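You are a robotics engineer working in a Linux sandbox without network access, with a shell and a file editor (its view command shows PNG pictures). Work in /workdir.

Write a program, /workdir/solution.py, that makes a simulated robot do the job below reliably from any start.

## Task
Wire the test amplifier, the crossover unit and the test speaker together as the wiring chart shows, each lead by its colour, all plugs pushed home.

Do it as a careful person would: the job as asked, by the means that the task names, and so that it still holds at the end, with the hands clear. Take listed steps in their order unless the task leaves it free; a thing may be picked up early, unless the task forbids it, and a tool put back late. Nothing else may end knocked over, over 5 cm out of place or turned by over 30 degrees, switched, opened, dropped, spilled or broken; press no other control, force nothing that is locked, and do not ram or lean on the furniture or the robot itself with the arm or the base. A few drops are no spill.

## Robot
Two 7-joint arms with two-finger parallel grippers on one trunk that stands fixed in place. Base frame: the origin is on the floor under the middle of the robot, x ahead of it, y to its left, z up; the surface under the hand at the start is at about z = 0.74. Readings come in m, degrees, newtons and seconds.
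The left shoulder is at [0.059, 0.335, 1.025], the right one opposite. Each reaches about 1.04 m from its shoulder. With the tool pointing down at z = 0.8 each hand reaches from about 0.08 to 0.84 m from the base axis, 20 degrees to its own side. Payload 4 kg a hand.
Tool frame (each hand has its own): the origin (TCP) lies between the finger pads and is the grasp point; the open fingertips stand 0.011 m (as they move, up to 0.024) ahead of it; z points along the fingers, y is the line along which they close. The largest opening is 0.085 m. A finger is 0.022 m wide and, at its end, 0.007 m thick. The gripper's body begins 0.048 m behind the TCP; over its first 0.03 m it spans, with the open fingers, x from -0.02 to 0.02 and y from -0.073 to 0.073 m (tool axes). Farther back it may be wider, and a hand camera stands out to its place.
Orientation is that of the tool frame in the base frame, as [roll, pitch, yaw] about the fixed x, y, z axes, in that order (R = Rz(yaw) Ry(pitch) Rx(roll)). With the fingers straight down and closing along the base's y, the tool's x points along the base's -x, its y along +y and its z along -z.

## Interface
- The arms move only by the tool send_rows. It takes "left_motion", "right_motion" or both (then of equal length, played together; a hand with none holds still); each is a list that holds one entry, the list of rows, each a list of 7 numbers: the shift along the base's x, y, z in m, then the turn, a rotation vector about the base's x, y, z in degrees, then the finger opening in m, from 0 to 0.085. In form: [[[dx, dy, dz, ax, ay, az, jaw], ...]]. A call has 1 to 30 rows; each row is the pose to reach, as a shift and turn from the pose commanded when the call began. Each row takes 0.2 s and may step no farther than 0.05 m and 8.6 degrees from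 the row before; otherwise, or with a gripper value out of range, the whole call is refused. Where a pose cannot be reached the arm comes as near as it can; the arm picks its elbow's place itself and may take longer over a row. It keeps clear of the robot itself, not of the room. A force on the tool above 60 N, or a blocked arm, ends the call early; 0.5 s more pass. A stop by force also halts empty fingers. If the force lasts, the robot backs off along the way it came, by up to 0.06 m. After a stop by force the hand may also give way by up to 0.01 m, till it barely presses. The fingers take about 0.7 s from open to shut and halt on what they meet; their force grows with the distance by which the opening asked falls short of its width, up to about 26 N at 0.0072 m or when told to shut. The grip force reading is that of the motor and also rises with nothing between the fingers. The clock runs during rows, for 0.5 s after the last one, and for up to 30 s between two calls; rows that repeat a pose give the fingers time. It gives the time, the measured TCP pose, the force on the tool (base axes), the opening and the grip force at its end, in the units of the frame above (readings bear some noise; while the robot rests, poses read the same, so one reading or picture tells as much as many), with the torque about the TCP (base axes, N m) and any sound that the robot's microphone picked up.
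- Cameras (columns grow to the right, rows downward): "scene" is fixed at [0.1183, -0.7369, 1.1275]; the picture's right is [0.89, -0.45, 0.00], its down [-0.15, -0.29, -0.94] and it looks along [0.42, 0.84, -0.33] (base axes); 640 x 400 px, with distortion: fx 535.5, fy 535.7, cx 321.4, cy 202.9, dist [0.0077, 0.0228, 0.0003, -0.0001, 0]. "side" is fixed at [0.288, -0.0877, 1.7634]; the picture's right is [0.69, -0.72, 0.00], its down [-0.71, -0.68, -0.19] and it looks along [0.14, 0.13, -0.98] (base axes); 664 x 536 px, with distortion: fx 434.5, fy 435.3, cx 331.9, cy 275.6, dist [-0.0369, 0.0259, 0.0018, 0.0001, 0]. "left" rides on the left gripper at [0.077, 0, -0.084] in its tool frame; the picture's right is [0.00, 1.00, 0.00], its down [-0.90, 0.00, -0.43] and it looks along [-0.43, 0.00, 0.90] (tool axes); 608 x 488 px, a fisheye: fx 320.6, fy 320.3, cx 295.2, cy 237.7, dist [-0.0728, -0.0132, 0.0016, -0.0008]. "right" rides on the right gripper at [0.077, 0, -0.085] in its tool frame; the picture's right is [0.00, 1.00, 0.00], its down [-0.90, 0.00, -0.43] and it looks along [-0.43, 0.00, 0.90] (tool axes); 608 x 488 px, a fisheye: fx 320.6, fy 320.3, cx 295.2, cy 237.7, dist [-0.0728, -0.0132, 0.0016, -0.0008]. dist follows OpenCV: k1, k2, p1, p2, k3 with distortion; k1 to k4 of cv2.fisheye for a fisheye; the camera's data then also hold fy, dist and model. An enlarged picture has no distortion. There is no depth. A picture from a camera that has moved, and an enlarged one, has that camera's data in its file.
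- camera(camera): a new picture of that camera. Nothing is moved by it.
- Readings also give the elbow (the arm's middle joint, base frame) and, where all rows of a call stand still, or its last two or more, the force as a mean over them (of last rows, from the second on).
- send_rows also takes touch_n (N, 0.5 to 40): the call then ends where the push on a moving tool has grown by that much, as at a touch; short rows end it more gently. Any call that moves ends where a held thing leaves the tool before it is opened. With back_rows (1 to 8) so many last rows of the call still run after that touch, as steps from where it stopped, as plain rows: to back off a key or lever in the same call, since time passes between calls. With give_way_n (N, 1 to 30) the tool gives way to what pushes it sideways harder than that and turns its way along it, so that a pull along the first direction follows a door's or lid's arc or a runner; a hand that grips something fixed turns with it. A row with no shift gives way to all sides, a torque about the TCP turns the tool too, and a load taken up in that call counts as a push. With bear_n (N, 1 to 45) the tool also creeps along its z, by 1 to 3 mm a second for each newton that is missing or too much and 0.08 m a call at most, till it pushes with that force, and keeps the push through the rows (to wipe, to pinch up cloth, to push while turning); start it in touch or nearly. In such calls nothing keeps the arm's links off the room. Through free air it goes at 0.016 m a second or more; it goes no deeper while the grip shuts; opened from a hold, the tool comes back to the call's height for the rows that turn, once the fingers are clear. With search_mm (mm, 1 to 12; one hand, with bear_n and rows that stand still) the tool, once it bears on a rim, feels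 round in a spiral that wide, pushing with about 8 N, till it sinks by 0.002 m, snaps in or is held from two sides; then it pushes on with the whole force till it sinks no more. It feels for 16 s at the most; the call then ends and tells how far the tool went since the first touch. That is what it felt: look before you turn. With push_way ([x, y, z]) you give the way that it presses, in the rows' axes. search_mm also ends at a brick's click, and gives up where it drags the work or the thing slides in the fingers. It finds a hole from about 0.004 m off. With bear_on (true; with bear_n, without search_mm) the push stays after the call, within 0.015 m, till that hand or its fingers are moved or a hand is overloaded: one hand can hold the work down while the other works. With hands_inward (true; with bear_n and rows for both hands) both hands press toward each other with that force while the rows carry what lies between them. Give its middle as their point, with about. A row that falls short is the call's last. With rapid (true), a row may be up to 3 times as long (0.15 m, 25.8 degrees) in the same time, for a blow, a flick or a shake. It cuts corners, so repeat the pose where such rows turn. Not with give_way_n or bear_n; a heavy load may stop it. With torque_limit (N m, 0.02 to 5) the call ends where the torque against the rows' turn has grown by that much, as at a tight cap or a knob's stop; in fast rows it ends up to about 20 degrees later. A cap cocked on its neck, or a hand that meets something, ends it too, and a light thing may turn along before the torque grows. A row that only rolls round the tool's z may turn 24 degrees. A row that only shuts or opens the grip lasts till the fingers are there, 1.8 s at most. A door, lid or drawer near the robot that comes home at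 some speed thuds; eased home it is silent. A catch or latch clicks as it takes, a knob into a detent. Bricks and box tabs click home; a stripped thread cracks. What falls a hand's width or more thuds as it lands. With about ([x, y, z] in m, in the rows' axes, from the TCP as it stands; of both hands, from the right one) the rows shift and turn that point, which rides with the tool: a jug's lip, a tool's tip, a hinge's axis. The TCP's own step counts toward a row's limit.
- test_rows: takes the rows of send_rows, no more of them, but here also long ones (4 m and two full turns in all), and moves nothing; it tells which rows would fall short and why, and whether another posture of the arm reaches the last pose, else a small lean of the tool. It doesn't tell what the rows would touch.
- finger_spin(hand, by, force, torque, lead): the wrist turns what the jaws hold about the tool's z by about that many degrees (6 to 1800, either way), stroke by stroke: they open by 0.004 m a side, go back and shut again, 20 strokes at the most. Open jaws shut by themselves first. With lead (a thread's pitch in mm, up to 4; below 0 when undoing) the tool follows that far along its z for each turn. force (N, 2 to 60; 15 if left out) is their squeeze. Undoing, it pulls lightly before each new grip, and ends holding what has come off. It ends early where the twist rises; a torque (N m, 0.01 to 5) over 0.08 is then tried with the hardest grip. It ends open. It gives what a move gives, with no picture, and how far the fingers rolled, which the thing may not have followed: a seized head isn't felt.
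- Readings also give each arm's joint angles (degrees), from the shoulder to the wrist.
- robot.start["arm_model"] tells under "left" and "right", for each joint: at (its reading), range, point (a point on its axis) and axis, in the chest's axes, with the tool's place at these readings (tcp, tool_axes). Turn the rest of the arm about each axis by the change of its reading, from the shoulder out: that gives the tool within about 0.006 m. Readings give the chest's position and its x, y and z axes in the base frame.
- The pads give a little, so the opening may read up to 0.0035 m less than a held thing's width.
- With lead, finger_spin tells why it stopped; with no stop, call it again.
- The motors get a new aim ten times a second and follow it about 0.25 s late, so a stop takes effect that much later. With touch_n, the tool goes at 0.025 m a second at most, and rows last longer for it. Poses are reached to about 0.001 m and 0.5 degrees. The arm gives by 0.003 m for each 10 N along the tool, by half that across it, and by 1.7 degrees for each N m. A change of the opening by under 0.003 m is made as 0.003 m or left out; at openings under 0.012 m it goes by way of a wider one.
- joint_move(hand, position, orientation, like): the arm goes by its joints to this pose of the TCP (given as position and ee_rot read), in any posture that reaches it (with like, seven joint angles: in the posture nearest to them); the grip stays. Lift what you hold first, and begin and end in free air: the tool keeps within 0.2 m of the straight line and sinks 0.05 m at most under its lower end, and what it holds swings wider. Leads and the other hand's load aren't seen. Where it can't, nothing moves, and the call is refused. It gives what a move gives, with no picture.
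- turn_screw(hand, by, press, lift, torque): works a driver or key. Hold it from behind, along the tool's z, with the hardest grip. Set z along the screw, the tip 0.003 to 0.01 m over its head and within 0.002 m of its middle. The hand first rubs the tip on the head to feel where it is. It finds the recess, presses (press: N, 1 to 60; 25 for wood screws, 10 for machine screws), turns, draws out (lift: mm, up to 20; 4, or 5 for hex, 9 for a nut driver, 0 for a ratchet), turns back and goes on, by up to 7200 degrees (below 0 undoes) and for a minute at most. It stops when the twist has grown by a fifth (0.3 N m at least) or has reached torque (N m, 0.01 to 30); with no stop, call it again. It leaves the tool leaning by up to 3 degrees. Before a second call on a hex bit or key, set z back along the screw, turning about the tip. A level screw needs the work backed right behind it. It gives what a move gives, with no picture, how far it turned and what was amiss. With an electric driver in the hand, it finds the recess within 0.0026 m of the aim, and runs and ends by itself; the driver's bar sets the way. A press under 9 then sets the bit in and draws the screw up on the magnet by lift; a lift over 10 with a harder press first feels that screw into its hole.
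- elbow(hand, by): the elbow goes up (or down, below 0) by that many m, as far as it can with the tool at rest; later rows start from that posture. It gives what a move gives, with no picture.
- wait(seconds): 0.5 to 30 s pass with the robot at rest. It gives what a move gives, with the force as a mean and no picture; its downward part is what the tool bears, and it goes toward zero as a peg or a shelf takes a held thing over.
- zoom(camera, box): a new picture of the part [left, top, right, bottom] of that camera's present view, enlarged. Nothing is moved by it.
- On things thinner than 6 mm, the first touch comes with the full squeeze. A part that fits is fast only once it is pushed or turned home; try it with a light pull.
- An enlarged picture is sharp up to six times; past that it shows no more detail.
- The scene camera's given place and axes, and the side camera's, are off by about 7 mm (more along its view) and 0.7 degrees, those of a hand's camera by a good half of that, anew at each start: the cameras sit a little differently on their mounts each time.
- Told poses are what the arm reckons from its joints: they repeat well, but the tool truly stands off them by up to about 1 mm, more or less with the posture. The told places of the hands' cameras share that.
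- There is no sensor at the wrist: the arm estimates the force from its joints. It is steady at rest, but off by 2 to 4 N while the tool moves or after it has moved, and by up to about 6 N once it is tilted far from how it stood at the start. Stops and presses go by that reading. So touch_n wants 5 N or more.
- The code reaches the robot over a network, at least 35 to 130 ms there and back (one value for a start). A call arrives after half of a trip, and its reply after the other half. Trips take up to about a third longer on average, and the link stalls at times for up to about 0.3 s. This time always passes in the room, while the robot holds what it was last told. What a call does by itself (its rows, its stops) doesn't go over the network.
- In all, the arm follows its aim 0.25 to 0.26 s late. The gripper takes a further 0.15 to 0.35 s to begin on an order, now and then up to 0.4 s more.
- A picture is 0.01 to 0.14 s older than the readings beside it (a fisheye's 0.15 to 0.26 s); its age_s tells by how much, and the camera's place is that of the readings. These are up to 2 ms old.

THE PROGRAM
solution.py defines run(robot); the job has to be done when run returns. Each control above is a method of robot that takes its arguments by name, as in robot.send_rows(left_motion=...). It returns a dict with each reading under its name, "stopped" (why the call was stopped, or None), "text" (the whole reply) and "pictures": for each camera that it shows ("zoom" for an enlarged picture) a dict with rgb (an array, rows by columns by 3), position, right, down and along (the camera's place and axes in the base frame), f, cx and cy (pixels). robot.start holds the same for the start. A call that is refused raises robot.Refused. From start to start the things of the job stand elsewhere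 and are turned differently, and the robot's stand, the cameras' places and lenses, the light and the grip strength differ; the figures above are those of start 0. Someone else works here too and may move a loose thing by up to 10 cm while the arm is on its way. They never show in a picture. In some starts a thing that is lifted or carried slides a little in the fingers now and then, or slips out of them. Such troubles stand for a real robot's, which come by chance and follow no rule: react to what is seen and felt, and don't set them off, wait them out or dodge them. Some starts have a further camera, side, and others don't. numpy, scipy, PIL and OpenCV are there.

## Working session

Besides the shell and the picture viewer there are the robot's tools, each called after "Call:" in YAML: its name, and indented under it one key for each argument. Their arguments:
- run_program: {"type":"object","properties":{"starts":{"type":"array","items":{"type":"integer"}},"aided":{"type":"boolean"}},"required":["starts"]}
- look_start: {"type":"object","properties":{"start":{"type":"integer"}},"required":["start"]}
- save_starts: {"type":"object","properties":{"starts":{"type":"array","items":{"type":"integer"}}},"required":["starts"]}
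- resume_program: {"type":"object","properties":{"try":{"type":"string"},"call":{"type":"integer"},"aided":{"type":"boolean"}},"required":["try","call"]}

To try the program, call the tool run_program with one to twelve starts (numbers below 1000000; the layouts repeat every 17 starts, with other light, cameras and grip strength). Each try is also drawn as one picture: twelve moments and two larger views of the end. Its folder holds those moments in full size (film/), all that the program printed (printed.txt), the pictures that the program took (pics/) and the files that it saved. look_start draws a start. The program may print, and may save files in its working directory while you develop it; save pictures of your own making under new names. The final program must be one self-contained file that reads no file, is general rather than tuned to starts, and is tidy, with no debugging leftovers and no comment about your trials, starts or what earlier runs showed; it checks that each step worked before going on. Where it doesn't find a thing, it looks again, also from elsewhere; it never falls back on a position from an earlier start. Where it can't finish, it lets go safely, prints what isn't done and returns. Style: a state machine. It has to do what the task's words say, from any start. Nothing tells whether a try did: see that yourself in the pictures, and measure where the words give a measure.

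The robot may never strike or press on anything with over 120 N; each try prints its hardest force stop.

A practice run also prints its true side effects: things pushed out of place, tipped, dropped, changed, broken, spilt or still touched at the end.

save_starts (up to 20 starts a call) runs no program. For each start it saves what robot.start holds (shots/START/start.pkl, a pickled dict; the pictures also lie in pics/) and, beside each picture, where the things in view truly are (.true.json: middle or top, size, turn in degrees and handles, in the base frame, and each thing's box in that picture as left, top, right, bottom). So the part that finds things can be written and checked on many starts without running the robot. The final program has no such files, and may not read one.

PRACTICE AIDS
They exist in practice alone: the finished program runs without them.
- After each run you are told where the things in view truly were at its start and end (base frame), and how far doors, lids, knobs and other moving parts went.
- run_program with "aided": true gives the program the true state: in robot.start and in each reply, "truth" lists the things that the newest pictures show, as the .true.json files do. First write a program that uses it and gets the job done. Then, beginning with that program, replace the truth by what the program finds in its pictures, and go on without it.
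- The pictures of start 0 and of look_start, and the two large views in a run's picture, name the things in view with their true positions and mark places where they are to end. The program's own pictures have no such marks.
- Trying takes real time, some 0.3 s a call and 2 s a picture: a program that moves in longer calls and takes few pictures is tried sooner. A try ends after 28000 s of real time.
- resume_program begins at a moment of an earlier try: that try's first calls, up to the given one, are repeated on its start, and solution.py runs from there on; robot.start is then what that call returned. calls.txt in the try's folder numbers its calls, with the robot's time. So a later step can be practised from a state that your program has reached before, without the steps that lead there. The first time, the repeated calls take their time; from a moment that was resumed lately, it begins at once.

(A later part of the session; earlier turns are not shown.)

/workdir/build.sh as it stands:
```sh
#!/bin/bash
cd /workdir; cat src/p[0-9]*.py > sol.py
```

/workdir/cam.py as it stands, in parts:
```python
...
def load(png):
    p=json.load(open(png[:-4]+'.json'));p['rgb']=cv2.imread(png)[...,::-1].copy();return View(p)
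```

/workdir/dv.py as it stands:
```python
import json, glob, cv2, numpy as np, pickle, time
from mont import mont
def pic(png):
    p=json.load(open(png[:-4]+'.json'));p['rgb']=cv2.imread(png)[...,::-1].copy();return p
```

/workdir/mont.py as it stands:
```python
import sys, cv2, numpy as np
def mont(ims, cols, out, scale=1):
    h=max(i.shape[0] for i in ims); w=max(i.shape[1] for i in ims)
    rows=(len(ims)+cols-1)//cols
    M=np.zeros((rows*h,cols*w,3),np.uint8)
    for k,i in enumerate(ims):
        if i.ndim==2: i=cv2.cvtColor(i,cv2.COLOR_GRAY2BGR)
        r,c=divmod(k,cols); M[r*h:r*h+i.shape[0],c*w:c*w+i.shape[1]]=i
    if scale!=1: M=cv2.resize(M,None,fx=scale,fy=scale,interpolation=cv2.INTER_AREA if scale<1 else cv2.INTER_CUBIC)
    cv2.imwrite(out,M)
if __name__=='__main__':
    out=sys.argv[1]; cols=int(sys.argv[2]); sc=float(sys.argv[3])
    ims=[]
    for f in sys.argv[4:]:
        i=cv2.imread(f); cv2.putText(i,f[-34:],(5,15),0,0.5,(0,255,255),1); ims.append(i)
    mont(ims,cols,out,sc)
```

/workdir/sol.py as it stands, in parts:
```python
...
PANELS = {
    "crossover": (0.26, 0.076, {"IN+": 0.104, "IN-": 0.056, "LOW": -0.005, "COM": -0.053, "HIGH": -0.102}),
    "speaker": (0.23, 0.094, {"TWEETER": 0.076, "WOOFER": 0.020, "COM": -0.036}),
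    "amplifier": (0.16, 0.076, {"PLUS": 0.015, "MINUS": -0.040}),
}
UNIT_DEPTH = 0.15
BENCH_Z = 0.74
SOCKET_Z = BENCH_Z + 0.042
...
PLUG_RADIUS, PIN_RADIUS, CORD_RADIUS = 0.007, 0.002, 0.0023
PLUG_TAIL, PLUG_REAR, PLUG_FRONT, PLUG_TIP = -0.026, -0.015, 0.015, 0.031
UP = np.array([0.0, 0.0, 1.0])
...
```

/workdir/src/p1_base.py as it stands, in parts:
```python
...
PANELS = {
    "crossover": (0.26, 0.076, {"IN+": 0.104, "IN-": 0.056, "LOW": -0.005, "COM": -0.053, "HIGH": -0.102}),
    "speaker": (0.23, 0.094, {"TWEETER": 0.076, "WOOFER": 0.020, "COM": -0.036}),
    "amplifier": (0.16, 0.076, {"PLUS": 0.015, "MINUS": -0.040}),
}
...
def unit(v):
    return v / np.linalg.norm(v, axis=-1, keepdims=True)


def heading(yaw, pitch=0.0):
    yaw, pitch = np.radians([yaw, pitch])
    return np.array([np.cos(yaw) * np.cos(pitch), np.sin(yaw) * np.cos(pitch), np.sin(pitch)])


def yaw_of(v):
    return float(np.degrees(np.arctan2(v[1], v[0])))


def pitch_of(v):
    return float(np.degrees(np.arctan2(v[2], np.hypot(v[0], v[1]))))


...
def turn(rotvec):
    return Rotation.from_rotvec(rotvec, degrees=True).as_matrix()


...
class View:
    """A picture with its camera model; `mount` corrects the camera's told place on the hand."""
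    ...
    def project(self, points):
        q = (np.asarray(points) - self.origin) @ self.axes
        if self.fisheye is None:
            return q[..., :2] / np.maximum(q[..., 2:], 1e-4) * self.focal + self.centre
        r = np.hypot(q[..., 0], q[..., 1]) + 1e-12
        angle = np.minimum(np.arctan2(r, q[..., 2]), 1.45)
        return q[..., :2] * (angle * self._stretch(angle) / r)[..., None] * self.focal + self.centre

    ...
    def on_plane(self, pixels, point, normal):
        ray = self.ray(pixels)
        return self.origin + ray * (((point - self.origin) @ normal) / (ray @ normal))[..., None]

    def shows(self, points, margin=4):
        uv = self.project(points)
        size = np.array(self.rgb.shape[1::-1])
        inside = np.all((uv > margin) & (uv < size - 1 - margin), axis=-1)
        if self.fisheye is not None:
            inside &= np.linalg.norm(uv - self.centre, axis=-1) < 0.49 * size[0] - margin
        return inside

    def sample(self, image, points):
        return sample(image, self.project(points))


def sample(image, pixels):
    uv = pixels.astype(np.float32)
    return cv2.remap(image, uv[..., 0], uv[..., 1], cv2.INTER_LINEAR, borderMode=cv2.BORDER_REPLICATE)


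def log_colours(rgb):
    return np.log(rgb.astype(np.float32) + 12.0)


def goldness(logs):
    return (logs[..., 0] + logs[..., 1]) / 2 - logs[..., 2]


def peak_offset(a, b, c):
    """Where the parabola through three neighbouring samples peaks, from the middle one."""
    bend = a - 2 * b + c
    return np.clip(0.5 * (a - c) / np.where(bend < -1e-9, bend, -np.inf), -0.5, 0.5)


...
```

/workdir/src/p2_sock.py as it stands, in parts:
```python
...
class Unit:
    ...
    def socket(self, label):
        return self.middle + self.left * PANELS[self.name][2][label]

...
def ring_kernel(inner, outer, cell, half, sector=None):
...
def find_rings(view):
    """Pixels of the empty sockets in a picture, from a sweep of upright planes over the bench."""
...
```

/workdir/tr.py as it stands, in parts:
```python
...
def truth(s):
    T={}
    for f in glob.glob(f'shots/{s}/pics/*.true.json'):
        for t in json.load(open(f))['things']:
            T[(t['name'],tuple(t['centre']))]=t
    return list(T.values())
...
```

View /workdir/view/a.png

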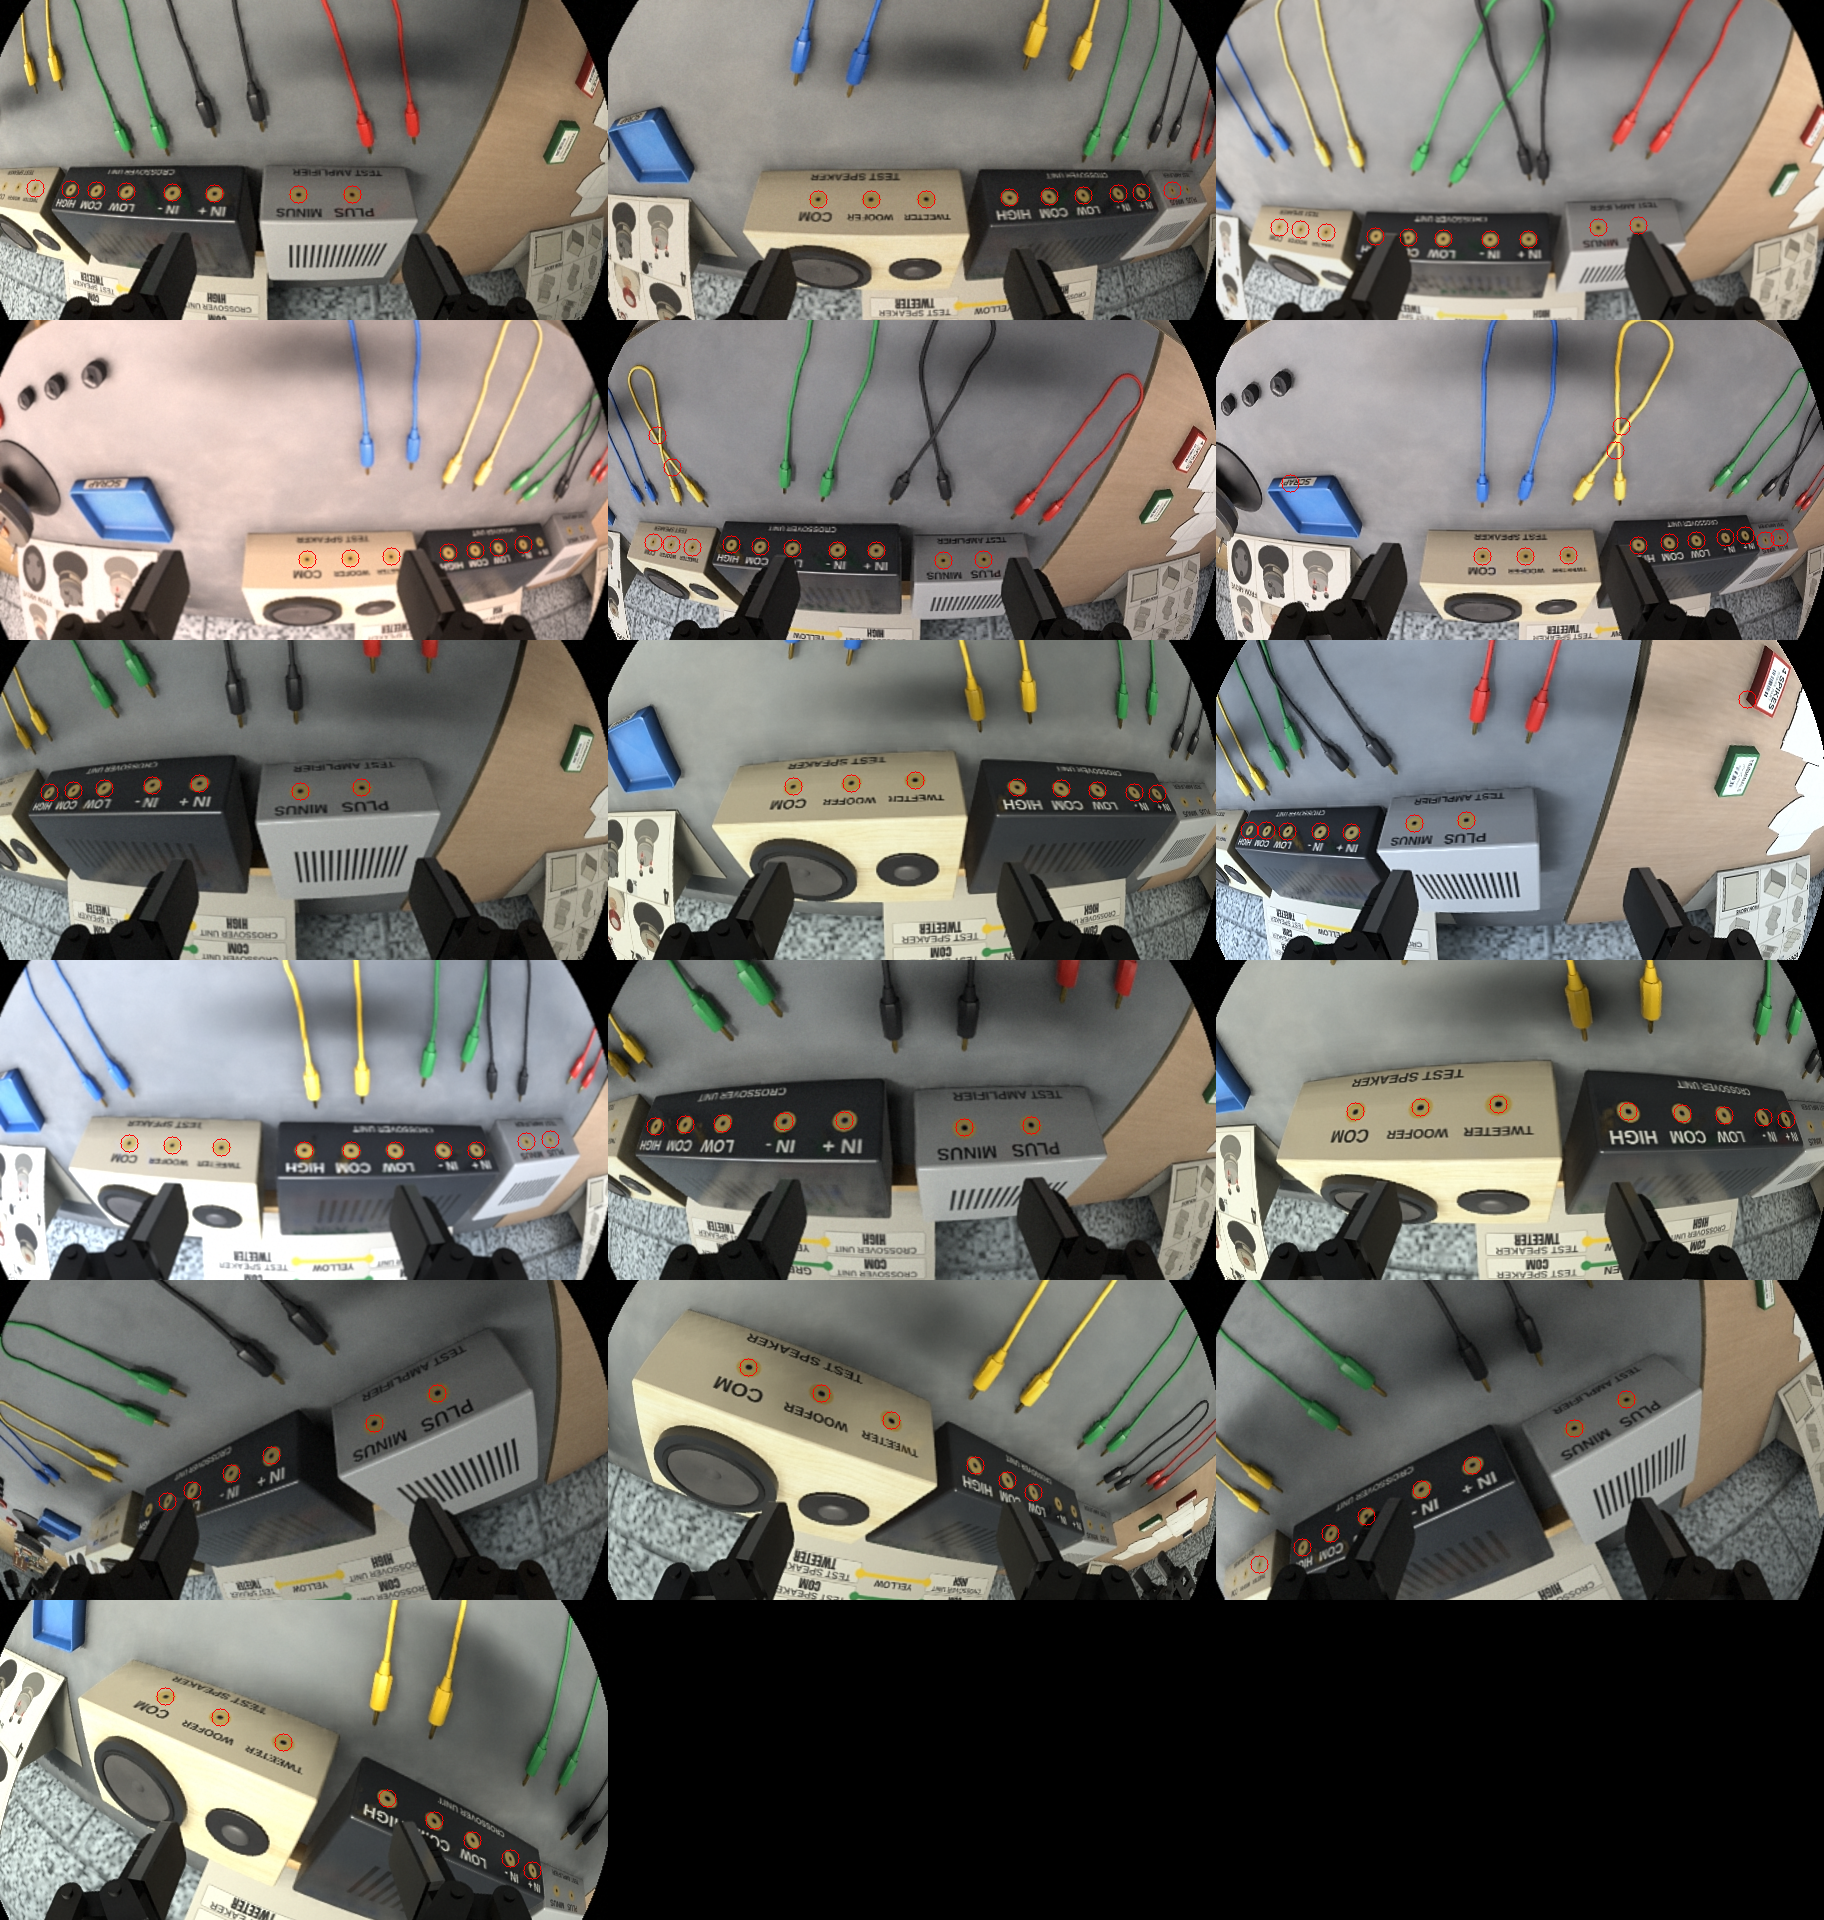

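```bash
cd /workdir; cat >> src/p2_sock.py <<'E'


def match_units(points, tolerance=0.009):
    """Units whose rows of sockets fit these points; the longest row is placed first."""
    units, free = {}, np.asarray(points)[:, :2]
    for name, (width, _, offsets) in PANELS.items():
        offsets = np.array(list(offsets.values()))
        best = None
        for i, j in np.argwhere(free[:, None, 1] > free[None, :, 1] + 0.03):
            span = free[i] - free[j]
            left = unit(span)
            if left[1] < 0.8:
                continue
            for a, b in np.argwhere(np.abs(offsets[:, None] - offsets - np.linalg.norm(span)) < tolerance):
                middle = (free[i] + free[j] - (offsets[a] + offsets[b]) * left) / 2
                guess = Unit(name, np.append(middle, SOCKET_Z), yaw_of(left) - 90)
                if any(abs((guess.middle - u.middle) @ u.left) < (width + PANELS[u.name][0]) / 2 - 0.02
                       and abs((guess.middle - u.middle) @ u.inward) < UNIT_DEPTH for u in units.values()):
                    continue
                gaps = np.linalg.norm(middle + offsets[:, None, None] * left - free, axis=-1)
                seen = (gaps.min(1) < tolerance).sum()
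                apart = min([np.linalg.norm(guess.middle - u.middle) for u in units.values()], default=0)
                score = seen + np.clip(1 - gaps / tolerance, 0, 1).sum() * 0.2 - 2 * apart
                if seen >= min(len(offsets), 4) and (best is None or score > best[0]):
                    best = score, guess, gaps.min(0) > 2 * tolerance
        if best:
            units[name], free = best[1], free[best[2]]
    return units


def label_rings(view, pixels, units, tolerance):
    """Which socket each ring of a picture is."""
    names = [(u.name, label) for u in units.values() for label in PANELS[u.name][2]]
    if not len(pixels):
        return []
    sockets = np.array([units[name].socket(label) for name, label in names])
    gaps = np.linalg.norm(view.on_plane(pixels, SOCKET_Z * UP, UP)[:, None] - sockets, axis=-1)
    return [(names[k], pixels[gaps[:, k].argmin()]) for k in range(len(names)) if gaps[:, k].min() < tolerance]
E
./build.sh; cat > ba0.py <<'E'
from dv import *; from sol import *
import sys
for run in sys.argv[1:]:
    log=pickle.load(open(run+'/log.pkl','rb'))
    R=[find_rings(View(l[2])) for l in log]
    P=np.vstack([View(l[2]).on_plane(r,UP*SOCKET_Z,UP) for l,r in zip(log[:2],R)])
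    U=match_units(P);print(run,{k:(u.middle.round(3),round(u.yaw,1)) for k,u in U.items()})
    obs=[label_rings(View(l[2]),r,U,0.022) for l,r in zip(log,R)]
    names=sorted({n for o in obs for n,_ in o},key=lambda n:-U[n[0]].socket(n[1])[1])
    X0=np.array([U[n[0]].socket(n[1]) for n in names])
    def res(x,sel):
        M={'left':x[:6]*[1e-3,1e-3,1e-3,1,1,1],'right':x[6:12]*[1e-3,1e-3,1e-3,1,1,1]};X=X0+x[12:].reshape(-1,3)*1e-3;r=[]
        for k,(l,o) in enumerate(zip(log,obs)):
            if not o or k//2 not in sel: continue
            v=View(l[2],M[l[0]]);r.append((v.project(X[[names.index(n) for n,_ in o]])-np.array([p for _,p in o])).ravel())
        return np.concatenate(r+[x[:12]/np.array([4,4,4,.4,.4,.4]*2)*0.4])
    for sel in (range(7),[0,1,2,4],[0,1,2,3],[1,2,4,6],[0,2,5]):
        s=least_squares(res,np.zeros(12+X0.size),args=(sel,),loss='soft_l1',f_scale=0.5)
        X=X0+s.x[12:].reshape(-1,3)*1e-3
        print(list(sel),'rms',np.std(s.fun[:-12]).round(2),len(s.fun),s.x[:12].round(1),'z',X[:,2].mean().round(4))
        if len(sel)==7: print((X*1000).round(1).T, np.linalg.norm(np.diff(X,axis=0),axis=1).round(4))
E
python3 ba0.py runs/006_start{0,5,13}
```

```text
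runs/006_start0 {'crossover': (array([0.612, 0.013, 0.782]), -0.9), 'speaker': (array([ 0.619, -0.254,  0.782]), 0.4), 'amplifier': (array([0.615, 0.243, 0.782]), -0.8)}
[0, 1, 2, 3, 4, 5, 6] rms 0.15 212 [-2.8 -0.6 -1.3  0.3  0.4 -0.3  0.6 -6.5  1.5 -0.   0.3  0.4] z 0.7822
[[ 609.   609.1  609.   609.   609.1  609.   609.   608.8  608.7  608.5]
 [ 257.1  203.1  117.    69.     9.   -39.1  -87.1 -175.2 -230.2 -285.1]
 [ 783.3  783.   782.6  782.4  782.2  782.   781.8  781.6  781.4  781.4]] [0.054  0.086  0.048  0.06   0.048  0.048  0.0881 0.055  0.0549]
[0, 1, 2, 4] rms 0.07 120 [-2.6 -0.7 -1.7  0.4  0.3 -0.4  1.2 -5.9  1.1 -0.1  0.2  0.2] z 0.7826
[0, 1, 2, 3] rms 0.1 124 [-2.9 -0.1 -1.4  0.3  0.4 -0.2  0.4 -6.5  1.  -0.   0.3  0.5] z 0.7825
[1, 2, 4, 6] rms 0.08 116 [-2.3 -1.  -2.2  0.3  0.3 -0.4  0.9 -6.1  2.4 -0.1  0.3  0.2] z 0.7823
[0, 2, 5] rms 0.09 98 [-3.1 -1.  -1.   0.4  0.4 -0.5 -0.  -6.7  0.7 -0.1  0.3  0.2] z 0.7819
runs/006_start5 {'crossover': (array([ 0.613, -0.083,  0.782]), 0.7), 'speaker': (array([ 0.6  , -0.348,  0.782]), -3.0), 'amplifier': (array([0.592, 0.142, 0.782]), 5.2)}
[0, 1, 2, 3, 4, 5, 6] rms 1.15 208 [-3.9 -0.7 -1.3 -0.2 -0.   0.4  1.8  2.4 -4.6  0.   0.4 -0.2] z 0.7822
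[[ 590.3  594.7  610.5  610.4  610.5  610.5  610.4  607.9  605.4  602.9]
 [ 152.5   98.6   16.6  -31.3  -91.1 -139.  -186.9 -271.8 -326.6 -381.3]
 [ 782.1  782.   782.3  782.3  782.3  782.3  782.5  782.3  782.2  782.1]] [0.0541 0.0835 0.0479 0.0599 0.0479 0.0478 0.085  0.0548 0.0547]
[0, 1, 2, 4] rms 1.48 122 [-3.7 -2.1 -0.1 -0.3 -0.   0.4  1.5  0.9 -2.6 -0.1  0.4 -0.2] z 0.7805
[0, 1, 2, 3] rms 1.44 126 [-2.9 -1.2 -0.  -0.3 -0.1  0.3  1.7  2.6 -2.8 -0.1  0.5 -0.3] z 0.782
[1, 2, 4, 6] rms 1.57 114 [-3.8 -1.  -2.2 -0.2 -0.   0.3  1.6  2.2 -4.4 -0.   0.4 -0.2] z 0.7821
[0, 2, 5] rms 0.07 94 [-4.4  0.2  0.5 -0.  -0.1  0.4  1.1  0.6 -2.6 -0.3  0.5 -0.2] z 0.7815
runs/006_start13 {'crossover': (array([0.543, 0.017, 0.782]), 0.7), 'speaker': (array([ 0.541, -0.263,  0.782]), 3.2), 'amplifier': (array([0.548, 0.244, 0.782]), 5.4)}
[0, 1, 2, 3, 4, 5, 6] rms 1.65 208 [-3.9  4.9 -0.4 -0.  -0.2  0.4  2.5  4.2 -3.2  0.2  0.4  0.2] z 0.7821
[[ 552.9  557.4  546.5  546.4  547.   547.2  547.6  540.9  544.   546.8]
 [ 255.3  201.3  112.3   64.3    4.2  -43.8  -91.8 -185.5 -240.3 -295. ]
 [ 782.8  782.7  782.4  782.4  782.   781.9  781.8  781.7  781.5  781.6]] [0.0543 0.0897 0.048  0.0601 0.048  0.048  0.0939 0.0549 0.0548]
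[0, 1, 2, 4] rms 2.13 120 [-4.8  3.9  0.5 -0.  -0.   0.5  2.9  2.8 -2.3  0.1  0.2  0.3] z 0.7808
[0, 1, 2, 3] rms 2.12 124 [-1.7  5.7 -0.1  0.1 -0.3  0.3  3.7  4.7 -4.1  0.1  0.3  0.2] z 0.7827
[1, 2, 4, 6] rms 2.18 118 [-4.   4.  -0.8 -0.1 -0.2  0.4  2.4  4.6 -2.8  0.3  0.4  0.1] z 0.782
[0, 2, 5] rms 0.22 94 [-4.3  5.8 -1.1  0.1 -0.2  0.5  0.8  1.8 -1.7 -0.2  0.6  0.4] z 0.7819
```

```bash
cd /workdir; python3 - <<'E'
s=open('src/p1_base.py').read()
s=s.replace('"LOW": -0.005, "COM": -0.053, "HIGH": -0.102','"LOW": -0.004, "COM": -0.052, "HIGH": -0.100').replace('"TWEETER": 0.076, "WOOFER": 0.020, "COM": -0.036','"TWEETER": 0.075, "WOOFER": 0.020, "COM": -0.035').replace('"PLUS": 0.015','"PLUS": 0.014')
open('src/p1_base.py','w').write(s)
E
cat >> src/p2_sock.py <<'E'


def adjust(units, sightings, mounts):
    """Refine the units' places and the cameras' mounts together.

    `sightings` holds (hand, picture, labelled rings). Returns the units, the mounts and the typical miss in pixels.
    """
    hands, names = list(mounts), list(units)
    spread = np.array([0.004] * 3 + [0.4] * 3)

    def unpack(x):
        new_mounts = {h: x[6 * i:6 * i + 6] * spread for i, h in enumerate(hands)}
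        shifts = x[6 * len(hands):].reshape(-1, 4)
        return {n: Unit(n, units[n].middle + 0.001 * s[:3], units[n].yaw + s[3])
                for n, s in zip(names, shifts)}, new_mounts

    def misses(x):
        new_units, new_mounts = unpack(x)
        return np.concatenate([
            (View(picture, new_mounts[hand]).project([new_units[n].socket(label) for (n, label), _ in rings])
             - [pixel for _, pixel in rings]).ravel() for hand, picture, rings in sightings if rings])

    def residuals(x):
        heights = [(u.middle[2] - SOCKET_Z) / 0.0007 for u in unpack(x)[0].values()]
        return np.concatenate([misses(x), 0.5 * x[:6 * len(hands)], 0.5 * np.array(heights)])

    x = np.concatenate([mounts[h] / spread for h in hands] + [np.zeros(4 * len(names))])
    for loss in ("soft_l1", "cauchy"):
        x = least_squares(residuals, x, loss=loss, f_scale=0.8).x
    return *unpack(x), float(np.median(np.abs(misses(x))))
E
./build.sh; cat > ba0.py <<'E'
from dv import *; from sol import *
import sys
for run in sys.argv[1:]:
    log=pickle.load(open(run+'/log.pkl','rb'))
    R=[find_rings(View(l[2])) for l in log]
    P=np.vstack([View(l[2]).on_plane(r,UP*SOCKET_Z,UP) for l,r in zip(log[:2],R)])
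    U=match_units(P)
    S=[(l[0],l[2],label_rings(View(l[2]),r,U,0.022)) for l,r in zip(log,R)]
    for sel in (range(7),[0,1,2,4],[0,2,6],[0,2,3,6],[0,2,4,6],[0,2,5],[0,6],[0]):
        t=time.time()
        U2,M,e=adjust(U,[s for k,s in enumerate(S) if k//2 in sel],{'left':np.zeros(6),'right':np.zeros(6)})
        print(list(sel),round(e,2),*[(m*[1e3,1e3,1e3,1,1,1]).round(1) for m in M.values()],*[((u.middle*1e3).round(1),round(float(u.yaw),1)) for u in list(U2.values())[1:]],round(time.time()-t,1))
        if len(sel)==7:
            for k,(h,p,rs) in enumerate(S):
                for (n,l),px in rs:
                    d=View(p,M[h]).project(U2[n].socket(l))-px
                    if np.linalg.norm(d)>1: print('   out',k,n,l,d.round(1),px.round())
E
python3 ba0.py runs/006_start{0,5,13}
```

```text
[0, 1, 2, 3, 4, 5, 6] 0.12 [-2.5 -0.9 -1.3  0.3  0.3 -0.4] [ 1.1 -6.2  1.3 -0.   0.2  0.3] (array([ 608.7, -250.1,  781.8]), -0.2) (array([609.1, 243.1, 782.7]), -0.1) 0.4
[0, 1, 2, 4] 0.06 [-2.3 -1.1 -1.   0.3  0.3 -0.4] [ 1.3 -6.3  1.  -0.1  0.2  0.2] (array([ 608.4, -250.2,  782.3]), -0.1) (array([609.3, 243. , 782.1]), -0.0) 0.3
[0, 2, 6] 0.07 [-3.  -0.9 -1.5  0.4  0.4 -0.5] [ 0.6 -6.   1.5 -0.1  0.3  0.1] (array([ 609.2, -250.2,  782. ]), 0.0) (array([608.7, 243. , 782.1]), 0.0) 0.2
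[0, 2, 3, 6] 0.08 [-3.1 -1.2 -1.3  0.4  0.4 -0.6] [ 0.6 -5.7  1.7 -0.   0.4  0.1] (array([ 609.4, -249.8,  782. ]), 0.1) (array([608.3, 243.2, 782.4]), 0.1) 0.3
[0, 2, 4, 6] 0.08 [-2.5 -0.9 -1.5  0.4  0.3 -0.4] [ 0.9 -6.3  1.6 -0.1  0.3  0.3] (array([ 608.6, -250.1,  781.8]), -0.1) (array([609.2, 243.1, 782.3]), -0.1) 0.3
[0, 2, 5] 0.08 [-3.1 -1.1 -0.6  0.4  0.3 -0.6] [ 0.1 -6.6  1.1 -0.2  0.3  0.1] (array([ 609.3, -250.8,  781.9]), 0.0) (array([608.4, 242.5, 782. ]), 0.1) 0.2
[0, 6] 0.07 [-1.7 -1.  -1.6  0.4  0.4 -0.5] [ 1.6 -6.5  1.6 -0.1  0.3  0.2] (array([ 608.9, -249.1,  781.9]), -0.0) (array([608.7, 244.2, 782.1]), -0.0) 0.1
[0] 0.03 [-1.5 -1.1  1.7  0.1  0.  -0.3] [ 1.4 -4.   1.8  0.2  0.   0.3] (array([ 609.7, -251.1,  782.1]), -0.2) (array([612. , 242.2, 782. ]), -0.4) 0.1
[0, 1, 2, 3, 4, 5, 6] 0.14 [-3.5 -0.7 -1.1 -0.2 -0.1  0.4] [ 1.8  2.5 -4.9  0.   0.4 -0.2] (array([ 604.6, -346.8,  782.1]), -2.6) (array([591.4, 138.6, 782. ]), 4.7) 0.4
   out 3 crossover HIGH [-13.6  -9.1] [432. 203.]
[0, 1, 2, 4] 0.14 [-3.4 -0.8 -0.9 -0.2 -0.1  0.4] [ 1.7  2.2 -4.5 -0.   0.4 -0.2] (array([ 604.6, -346.7,  781.9]), -2.6) (array([591.8, 138.6, 781.8]), 4.7) 0.2
[0, 2, 6] 0.09 [-4.   0.3 -0.5 -0.1 -0.1  0.4] [ 1.8  1.6 -4.8 -0.1  0.3 -0.2] (array([ 604.1, -346.9,  782. ]), -2.8) (array([591.6, 138.1, 782.3]), 4.6) 0.2
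[0, 2, 3, 6] 0.16 [-4.1 -0.3 -0.5 -0.1 -0.1  0.4] [ 1.9  1.5 -4.9 -0.1  0.3 -0.2] (array([ 604., -347.,  782.]), -2.7) (array([591.5, 138. , 781.8]), 4.6) 0.2
[0, 2, 4, 6] 0.08 [-3.7  0.3 -1.3 -0.  -0.   0.4] [ 1.8  2.2 -4.9 -0.   0.4 -0.2] (array([ 604.3, -346.7,  782.2]), -2.7) (array([591.6, 138.8, 782.3]), 4.7) 0.3
[0, 2, 5] 0.07 [-4.   0.3 -0.4 -0.  -0.1  0.4] [ 0.8  1.5 -4.3 -0.2  0.5 -0.3] (array([ 605. , -347. ,  781.9]), -2.6) (array([591.6, 138.2, 782.2]), 4.7) 0.2
[0, 6] 0.05 [-2.5 -0.1 -0.9 -0.  -0.1  0.4] [ 2.6  2.2 -4.5  0.   0.4 -0.2] (array([ 604.2, -345.8,  781.9]), -2.6) (array([590.9, 139.4, 782.1]), 4.7) 0.1
[0] 0.03 [-2.6  1.1 -0.  -0.  -0.1  0.4] [ 2.6  2.7 -3.5 -0.1  0.3 -0.2] (array([ 606.3, -347. ,  782. ]), -2.6) (array([593.4, 138.9, 781.9]), 4.6) 0.1
[0, 1, 2, 3, 4, 5, 6] 0.2 [-3.4  4.5 -0.  -0.1 -0.2  0.3] [ 3.   4.3 -3.5  0.2  0.3  0.2] (array([ 545. , -260.3,  781.8]), 3.1) (array([554. , 241.2, 782.4]), 4.9) 0.5
   out 3 crossover IN- [-23.  -1.] [570. 219.]
[0, 1, 2, 4] 0.14 [-3.7  4.4  0.5  0.  -0.2  0.3] [ 3.3  3.9 -3.5  0.2  0.1  0.2] (array([ 544.6, -260.6,  781.6]), 2.9) (array([554.4, 240.8, 781.8]), 4.9) 0.3
[0, 2, 6] 0.12 [-3.8  4.6 -0.6  0.  -0.2  0.3] [ 2.8  3.3 -3.7 -0.   0.3  0.1] (array([ 545.2, -260.6,  781.9]), 3.1) (array([554.2, 241.4, 782.1]), 4.8) 0.3
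[0, 2, 3, 6] 0.23 [-2.9  4.7 -0.5  0.  -0.1  0.2] [ 3.6  3.9 -3.6  0.1  0.3  0.1] (array([ 545.4, -259.7,  781.9]), 3.2) (array([553.6, 242.4, 782.6]), 4.9) 0.3
[0, 2, 4, 6] 0.14 [-3.7  4.7 -0.1  0.  -0.2  0.4] [ 3.2  3.7 -3.5  0.1  0.2  0.2] (array([ 544.7, -260.6,  781.9]), 3.1) (array([554.3, 241. , 782.1]), 4.8) 0.3
[0, 2, 5] 0.16 [-3.5  4.8  0.3  0.  -0.3  0.4] [ 3.   3.1 -3.9 -0.   0.2  0.2] (array([ 544.6, -260.9,  781.7]), 2.9) (array([554.5, 240.7, 782.3]), 4.8) 0.2
[0, 6] 0.1 [-3.2  3.3 -1.3 -0.  -0.1  0.2] [ 3.5  2.7 -3.5 -0.2  0.3 -0. ] (array([ 545.4, -259.7,  781.8]), 3.3) (array([552.7, 242. , 782.2]), 5.0) 0.2
[0] 0.02 [-3.1  2.3 -0.8 -0.1 -0.2  0. ] [ 3.   2.9 -4.2 -0.1  0.3  0. ] (array([ 544.8, -259.9,  782. ]), 3.2) (array([551.8, 241.4, 782. ]), 5.4) 0.1
```

```bash
cd /workdir; python3 - <<'E'
from dv import *; from sol import *; from tr import truth
D={}
for s in range(17):
    T=truth(s)
    for h in('left','right'):
        v=View(pic(f'shots/{s}/pics/000_{h}.png'));L=log_colours(v.rgb)
        x,y=np.meshgrid(np.arange(0.4,0.56,0.002),np.arange(-0.15,0.15,0.002)+v.origin[1]*0.5)
        w=np.median(v.sample(L,np.stack([x,y,x*0+.74],-1)).reshape(-1,3),0)
        D.setdefault('bench',[]).append([w.mean(),w[0]-w[1],goldness(w)])
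        for t in T:
            if 'plug' not in t['name']: continue
            c=np.array(t['centre'])
            if abs(c[1]-v.origin[1])>0.2: continue
            u=v.project(c).round().astype(int);P=L[u[1]-7:u[1]+8,u[0]-7:u[0]+8].reshape(-1,3)-w
            k=-P.mean(1) if 'black' in t['name'] else np.ptp(P,axis=1)
            p=P[np.argsort(-k)[:40]].mean(0)
            D.setdefault(t['name'],[]).append([p.mean(),p[0]-p[1],goldness(p)])
for k,v in D.items():
    v=np.array(v);print(k,'\n',np.percentile(v,[0,10,50,90,100],axis=0).round(2).T)
E
```

```text
bench 
 [[ 4.73  4.86  5.05  5.21  5.29]
 [-0.07 -0.03 -0.    0.03  0.11]
 [-0.11 -0.02  0.01  0.06  0.09]]
black plug 
 [[-1.3  -1.21 -1.08 -0.95 -0.91]
 [-0.02 -0.    0.01  0.02  0.04]
 [-0.06 -0.03 -0.02 -0.    0.01]]
red plug 
 [[-0.67 -0.63 -0.42 -0.38 -0.31]
 [ 1.06  1.12  1.15  1.2   1.23]
 [ 0.65  0.67  0.7   0.73  0.75]]
green plug 
 [[-0.57 -0.49 -0.36 -0.26 -0.22]
 [-0.78 -0.75 -0.71 -0.65 -0.64]
 [ 0.13  0.13  0.15  0.16  0.17]]
blue plug 
 [[-0.38 -0.24 -0.15 -0.03 -0.  ]
 [-0.54 -0.53 -0.5  -0.46 -0.44]
 [-0.86 -0.85 -0.79 -0.7  -0.65]]
yellow plug 
 [[-0.1  -0.04  0.07  0.16  0.2 ]
 [-0.07  0.05  0.13  0.21  0.22]
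 [ 0.41  0.65  0.94  1.31  1.38]]
```

```bash
cd /workdir; cat > src/p3_plug.py <<'E'


# ---------------------------------------------------------------------------------------------------
# Plugs and cords
# ---------------------------------------------------------------------------------------------------

# Each colour's difference from grey, as (log red - log green, goldness).
TINTS = {"red": (1.1, 0.68), "green": (-0.68, 0.15), "blue": (-0.48, -0.75), "yellow": (0.08, 0.8)}


@dataclass
class Plug:
    colour: str
    centre: np.ndarray
    axes: np.ndarray        # columns: towards the pin, to its left, up
    quality: float = 0.0

    @property
    def along(self):
        return self.axes[:, 0]

    @property
    def yaw(self):
        return yaw_of(self.along)

    @property
    def tip(self):
        return self.centre + PLUG_TIP * self.along

    def points(self, local):
        return self.centre + np.asarray(local) @ self.axes.T

    def nudged(self, step):
        """Shifted along its own axes by step[:3], turned left by step[3] and nose up by step[4]."""
        return Plug(self.colour, self.points(step[:3]), self.axes @ turn([0, -step[4], step[3]]), self.quality)

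    def carried(self, position, axes):
        return Plug(self.colour, position + axes @ self.centre, axes @ self.axes, self.quality)

    def relative_to(self, position, axes):
        return self.carried(-axes.T @ position, axes.T)


def level_plug(colour, centre, yaw):
    return Plug(colour, np.asarray(centre, float), turn([0, 0, yaw]))


def turned_part(stations, corners):
    angles = (np.arange(corners) + 0.5) * 2 * np.pi / corners
    return np.array([[s, r * np.cos(a), r * np.sin(a)] for s, r in stations for a in angles])


PLUG_PARTS = {
    "grip": turned_part([(PLUG_REAR, 0.00758), (PLUG_FRONT, 0.00758)], 8),
    "sleeve": turned_part([(PLUG_TAIL, 0.0033), (PLUG_REAR, 0.0050)], 16),
    "pin": turned_part([(PLUG_FRONT, PIN_RADIUS), (PLUG_TIP - 0.0025, PIN_RADIUS), (PLUG_TIP, 0.0011)], 16),
    "cord": turned_part([(PLUG_TAIL - 0.012, CORD_RADIUS), (PLUG_TAIL, CORD_RADIUS)], 16),
}


def outline(view, plug):
    """Points round the plug's silhouette, in its own frame, with their outward directions in the picture.

    Their kinds are 0 on the moulding, 1 on the pin and 2 where the moulding borders on the pin.
    """
    hulls = {}
    for name, part in PLUG_PARTS.items():
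        pixels = view.project(plug.points(part)).astype(np.float32)
        order = cv2.convexHull(pixels, returnPoints=False)[:, 0]
        hulls[name] = part[order], pixels[order]
    points, normals, kinds = [], [], []
    for name in ("grip", "sleeve", "pin"):
        corners, pixels = hulls[name]
        for a, b, pa, pb in zip(corners, np.roll(corners, -1, 0), pixels, np.roll(pixels, -1, 0)):
            normal = unit(np.array([pb[1] - pa[1], pa[0] - pb[0]]) + 1e-9)
            normal *= np.sign(normal @ (pa - pixels.mean(0)))
            count = int(np.ceil(np.linalg.norm(b - a) / (0.003 if abs(b[0] - a[0]) > 0.02 else 0.001)))
            for t in (np.arange(count) + 0.5) / count:
                pixel = tuple(float(v) for v in pa + t * (pb - pa))
                over = [n for n in hulls if n != name and cv2.pointPolygonTest(hulls[n][1], pixel, False) >= 0]
                if not over or (name == "grip" and over == ["pin"]):
                    points.append(a + t * (b - a))
                    normals.append(normal)
                    kinds.append(2 if over else int(name == "pin"))
    return np.array(points), np.array(normals), np.array(kinds)


def edge_channels(view, colour):
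    """One channel for each kind of outline point, which is higher inside the outline than outside."""
    logs = cv2.GaussianBlur(log_colours(view.rgb), (0, 0), 0.8)
    gold = goldness(logs)
    if colour == "black":
        body = -0.8 * logs.mean(-1)
    else:
        red, yellow = np.array(TINTS[colour]) / np.dot(TINTS[colour], TINTS[colour])
        body = float(red) * (logs[..., 0] - logs[..., 1]) + float(yellow) * gold
    return np.dstack([body, 1.6 * gold, logs.mean(-1) if colour == "yellow" else -1.6 * gold])


def edge_steps(view, channels, plug, reach):
    """The outline, and for each of its points the step in the picture at offsets out to `reach`."""
    local, normals, kinds = outline(view, plug)
    per_metre = view.focal[0] / np.linalg.norm(plug.centre - view.origin)
    cell = max(0.5, 0.0001 * per_metre)
    width = int(round(max(1.5, 0.0005 * per_metre) / cell))
    count = int(np.ceil(reach * per_metre / cell))
    offsets = np.arange(-count - width, count + width + 1) * cell
    pixels = view.project(plug.points(local))
    profile = sample(channels, pixels[:, None] + offsets[:, None] * normals[:, None])[np.arange(len(kinds)), :, kinds]
    steps = ndimage.correlate1d(profile, np.r_[np.ones(width), 0, -np.ones(width)] / width, axis=1)
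    return local, normals, kinds, offsets[width:-width], steps[:, width:-width], per_metre


def fit_plug(view, channels, guess, spread, start=None, reaches=(0.003, 0.002, 0.001, 0.001)):
    """Lay the plug's outline on the picture's edges; `spread` is how far it may be from `guess` (see nudged)."""
    spread = np.asarray(spread, float)
    x = np.zeros(5) if start is None else np.asarray(start) / spread
    for reach in reaches:
        plug = guess.nudged(x * spread)
        local, normals, kinds, offsets, steps, per_metre = edge_steps(view, channels, plug, reach)
        nearness = np.exp(-0.5 * (offsets / (reach * per_metre)) ** 2)
        rows, best = np.arange(len(steps)), np.argmax((steps * nearness)[:, 1:-1], axis=1) + 1
        shift = offsets[best] + (offsets[1] - offsets[0]) * peak_offset(*(steps[rows, best + k] for k in (-1, 0, 1)))
        edges = view.project(plug.points(local)) + shift[:, None] * normals
        strength = np.clip(steps[rows, best] / 0.3, 0, 1) * view.shows(plug.points(local))
        noise = max(0.7, 0.00012 * per_metre, 0.15 * reach * per_metre)

        def misses(x):
            return np.sum((view.project(guess.nudged(x * spread).points(local)) - edges) * normals, axis=1)

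        def residuals(x):
            miss = misses(x) / noise
            return np.concatenate([0.5 * strength * np.sign(miss) * np.sqrt(2 * np.log1p(miss ** 2 / 2)), x])

        x = least_squares(residuals, x, method="lm", xtol=1e-3).x
    plug = guess.nudged(x * spread)
    agree = np.minimum(2 * strength, 1) * (np.abs(misses(x)) < max(1.3, 0.0005 * per_metre))
    plug.quality = float(0.6 * agree[kinds == 0].mean() + 0.4 * agree[kinds > 0].mean())
    return plug


class BenchMap:
    """A picture laid flat on the bench, sorted into the leads' colours."""
    cell = 0.001

    def __init__(self, view, middle, half, hidden):
        self.view = view
        self.corner = np.array([middle[0] - half[0], middle[1] - half[1]])
        x, y = np.meshgrid(*(c + np.arange(0, 2 * h, self.cell) for c, h in zip(self.corner, half)))
        self.grid = np.dstack([x, y, np.full_like(x, BENCH_Z + PLUG_RADIUS)])
        self.seen = view.shows(self.grid) & (view.sample(hidden, self.grid) == 0)
        logs = view.sample(cv2.GaussianBlur(log_colours(view.rgb), (0, 0), 0.6), self.grid)
        tint = np.dstack([logs[..., 0] - logs[..., 1], goldness(logs)])
        grey = self.seen & (np.linalg.norm(tint, axis=-1) < 0.25)
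        if grey.any():
            tint -= np.median(tint[grey], axis=0)
        self.colours = {}
        for colour, (red, yellow) in TINTS.items():
            like = tint[..., 0] * red + tint[..., 1] * yellow - 1.4 * np.abs(tint[..., 0] * yellow - tint[..., 1] * red)
            self.colours[colour] = np.clip((like / (red ** 2 + yellow ** 2) - 0.15) / 0.25, 0, 1) * self.seen
        light = logs.mean(-1)
        around = cv2.morphologyEx(light, cv2.MORPH_CLOSE, cv2.getStructuringElement(cv2.MORPH_ELLIPSE, (35, 35)))
        plain = np.clip((0.4 - np.linalg.norm(tint, axis=-1)) / 0.15, 0, 1)
        self.colours["black"] = np.clip((around - light - 0.3) / 0.3, 0, 1) * plain * self.seen
        self.gold = np.clip((tint[..., 1] - np.abs(tint[..., 0] - 0.1) - 0.05) / 0.2, 0, 1) * self.seen

    def at(self, layer, points):
        return sample(np.asarray(layer, np.float32), (points[..., :2] - self.corner) / self.cell)

    def plug_guesses(self, colour):
        """Places and headings where a thick stretch of this colour ends in a pin, the best first."""
        layer = self.colours[colour]
        thick = cv2.filter2D(layer, -1, ring_kernel(0, 0.0055, self.cell, 6)) > 0.6
        thick[::2, 1::2] = thick[1::2, ::2] = False
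        centres = self.grid[thick][:12000]
        if not len(centres):
            return []
        yaws = np.arange(-180, 180, 6.0)
        ahead = np.array([heading(yaw) for yaw in yaws])
        left = np.cross(UP, ahead)

        def mean(layer, along, across):
            return np.mean([self.at(layer, centres[:, None] + 0.001 * (s * ahead + t * left))
                            for s in along for t in across], axis=0)

        sides = [mean(layer, (-10, 0, 10), (side,)) for side in (-11.5, 11.5)]
        score = (mean(layer, (-13, -6, 0, 6, 13), (-4.5, 0, 4.5)) - 0.5 * np.minimum(*sides) - 0.1 * np.maximum(*sides)
                 - 0.4 * mean(layer, (20, 24), (-5, 5)) - 0.2 * mean(layer, (-24,), (-7, 7))
                 + 0.3 * mean(layer, (-19, -24, -30), (0,)) + 0.3 * mean(self.gold, (21, 24, 27), (0,))
                 - 0.2 * mean(layer, (37, 42), (0,)))
        guesses = []
        for k in np.argsort(-score.max(1)):
            if score[k].max() < 0.85 or len(guesses) == 5:
                break
            if all(np.linalg.norm(centres[k] - g.centre) > 0.011 for g in guesses):
                guesses.append(level_plug(colour, centres[k], yaws[score[k].argmax()]))
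        return guesses

    def plugs(self, colour):
        guesses = self.plug_guesses(colour)
        channels = edge_channels(self.view, colour) if guesses else None
        return distinct([fit_plug(self.view, channels, g, [0.004, 0.004, 0.001, 8, 2]) for g in guesses])


def distinct(plugs, least=0.45):
    """The well-seen plugs, the best first, without those that overlap a better one."""
    kept = []
    for plug in sorted(plugs, key=lambda p: -p.quality):
        if plug.quality > least and not any(overlap(plug, other) for other in kept):
            kept.append(plug)
    return kept


def overlap(a, b):
    along, across, _ = np.abs(a.axes.T @ (b.centre - a.centre))
    return a.colour == b.colour and along < 0.028 and across < 0.011
E
cat > src/p4_hand.py <<'E'


# ---------------------------------------------------------------------------------------------------
# The hands
# ---------------------------------------------------------------------------------------------------

TILT = 15.0             # keeps the knuckles off the panels
FINGER_TIP = 0.0243     # ahead of the tool point, with the fingers nearly shut
OPEN = 0.085


def block(x, y, z):
    return np.array([[a, b, c] for a in x for b in y for c in z])


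def hand_blocks(opening):
    """The hand as convex blocks in its tool frame."""
    tip, gap = FINGER_TIP - 0.013 * (opening / OPEN) ** 3, opening / 2
    blocks = []
    for side in (-1, 1):
        flip = np.array([1, side, 1])
        blocks.append(flip * block((-0.0112, 0.0112), (gap, gap + 0.0075), (tip - 0.038, tip)))
        blocks.append(flip * np.vstack([block((-0.008, 0.008), (gap, gap + 0.013), (tip - 0.012,)),
                                        block((-0.0135, 0.0135), (gap, gap + 0.016), (tip - 0.038,))]))
        blocks.append(flip * np.vstack([block((-0.0135, 0.0135), (gap, gap + 0.016), (tip - 0.036,)),
                                        block((-0.0195, 0.0195), (gap, gap + 0.036), (tip - 0.05,)),
                                        block((-0.0195, 0.0195), (0.0, 0.064 + 0.1 * opening), (-0.062, -0.085))]))
    blocks.append(block((-0.02, 0.02), (-0.04, 0.04), (-0.048, -0.08)))
    blocks.append(block((-0.04, 0.04), (-0.045, 0.045), (-0.075, -0.14)))
    return blocks


CAMERA_BLOCK = block((0.058, 0.104), (-0.02, 0.02), (-0.074, -0.12))


def hidden_mask(view, blocks, margin=2):
    """The pixels that these convex blocks cover."""
    mask = np.zeros(view.rgb.shape[:2], np.uint8)
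    shares = np.linspace(0, 1, 7)[:, None, None]
    for corners in blocks:
        i, j = np.triu_indices(len(corners), 1)
        points = (corners[i] + shares * (corners[j] - corners[i])).reshape(-1, 3)
        points = points[(points - view.origin) @ view.axes[:, 2] > 0.004]
        if len(points) > 2:
            cv2.fillConvexPoly(mask, cv2.convexHull(np.clip(view.project(points), -9999, 9999).astype(np.int32)), 255)
    return cv2.dilate(mask, np.ones((2 * margin + 1,) * 2, np.uint8))
E
./build.sh; cat >> dv.py <<'E'
def draw(im,v,plug,col=(0,255,0),r=0):
    import sol
    l,n,k=sol.outline(v,plug)
    for p in v.project(plug.points(l)): cv2.circle(im,tuple(np.round(p*16).astype(int)),r*16,col,-1,cv2.LINE_AA,4)
E
python3 - <<'E'
from dv import *; from sol import *
M=np.array([1.1e-3,-6.2e-3,1.3e-3,0,.2,.3])
ims=[]
for f,c,yaw in [('004_start0/pics/007_zoom',(0.573,-0.2293,0.7815),0),('004_start0/pics/044_zoom',(0.595,-0.2295,0.782),0),('003_start0/pics/014_zoom',(0.48,-0.235,0.78),-19),('003_start0/pics/011_zoom',(0.48,-0.235,0.747),-19),('002_start0/pics/005_zoom',(0.48,-0.235,0.747),-19),('002_start0/pics/009_zoom',(0.48,-0.235,0.747),-19)]:
    v=View(pic('runs/'+f+'.png'),M);ch=edge_channels(v,'blue');g=level_plug('blue',c,yaw);t=time.time()
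    p=fit_plug(v,ch,g,[.004,.004,.004,5,8]);print(f,(p.centre*1e3).round(1),round(p.yaw,1),round(pitch_of(p.along),1),round(p.quality,2),round(time.time()-t,2))
    im=v.rgb[...,::-1].copy();draw(im,v,p,r=1);ims.append(im)
mont(ims,3,'view/a.png')
E
```

```text
004_start0/pics/007_zoom [ 582.1 -229.3  774.6] -0.5 1.7 0.81 0.02
004_start0/pics/044_zoom [ 603.3 -229.7  774.9] -0.1 2.6 0.76 0.02
003_start0/pics/014_zoom [ 490.2 -238.7  772.1] -19.5 4.4 0.95 0.02
003_start0/pics/011_zoom [ 488.7 -238.7  739.2] -19.5 4.2 0.94 0.03
002_start0/pics/005_zoom [ 485.4 -236.1  736.4] -19.1 7.6 0.95 0.02
002_start0/pics/009_zoom [ 486.  -232.2  738.2] -21.0 4.6 0.96 0.02
```

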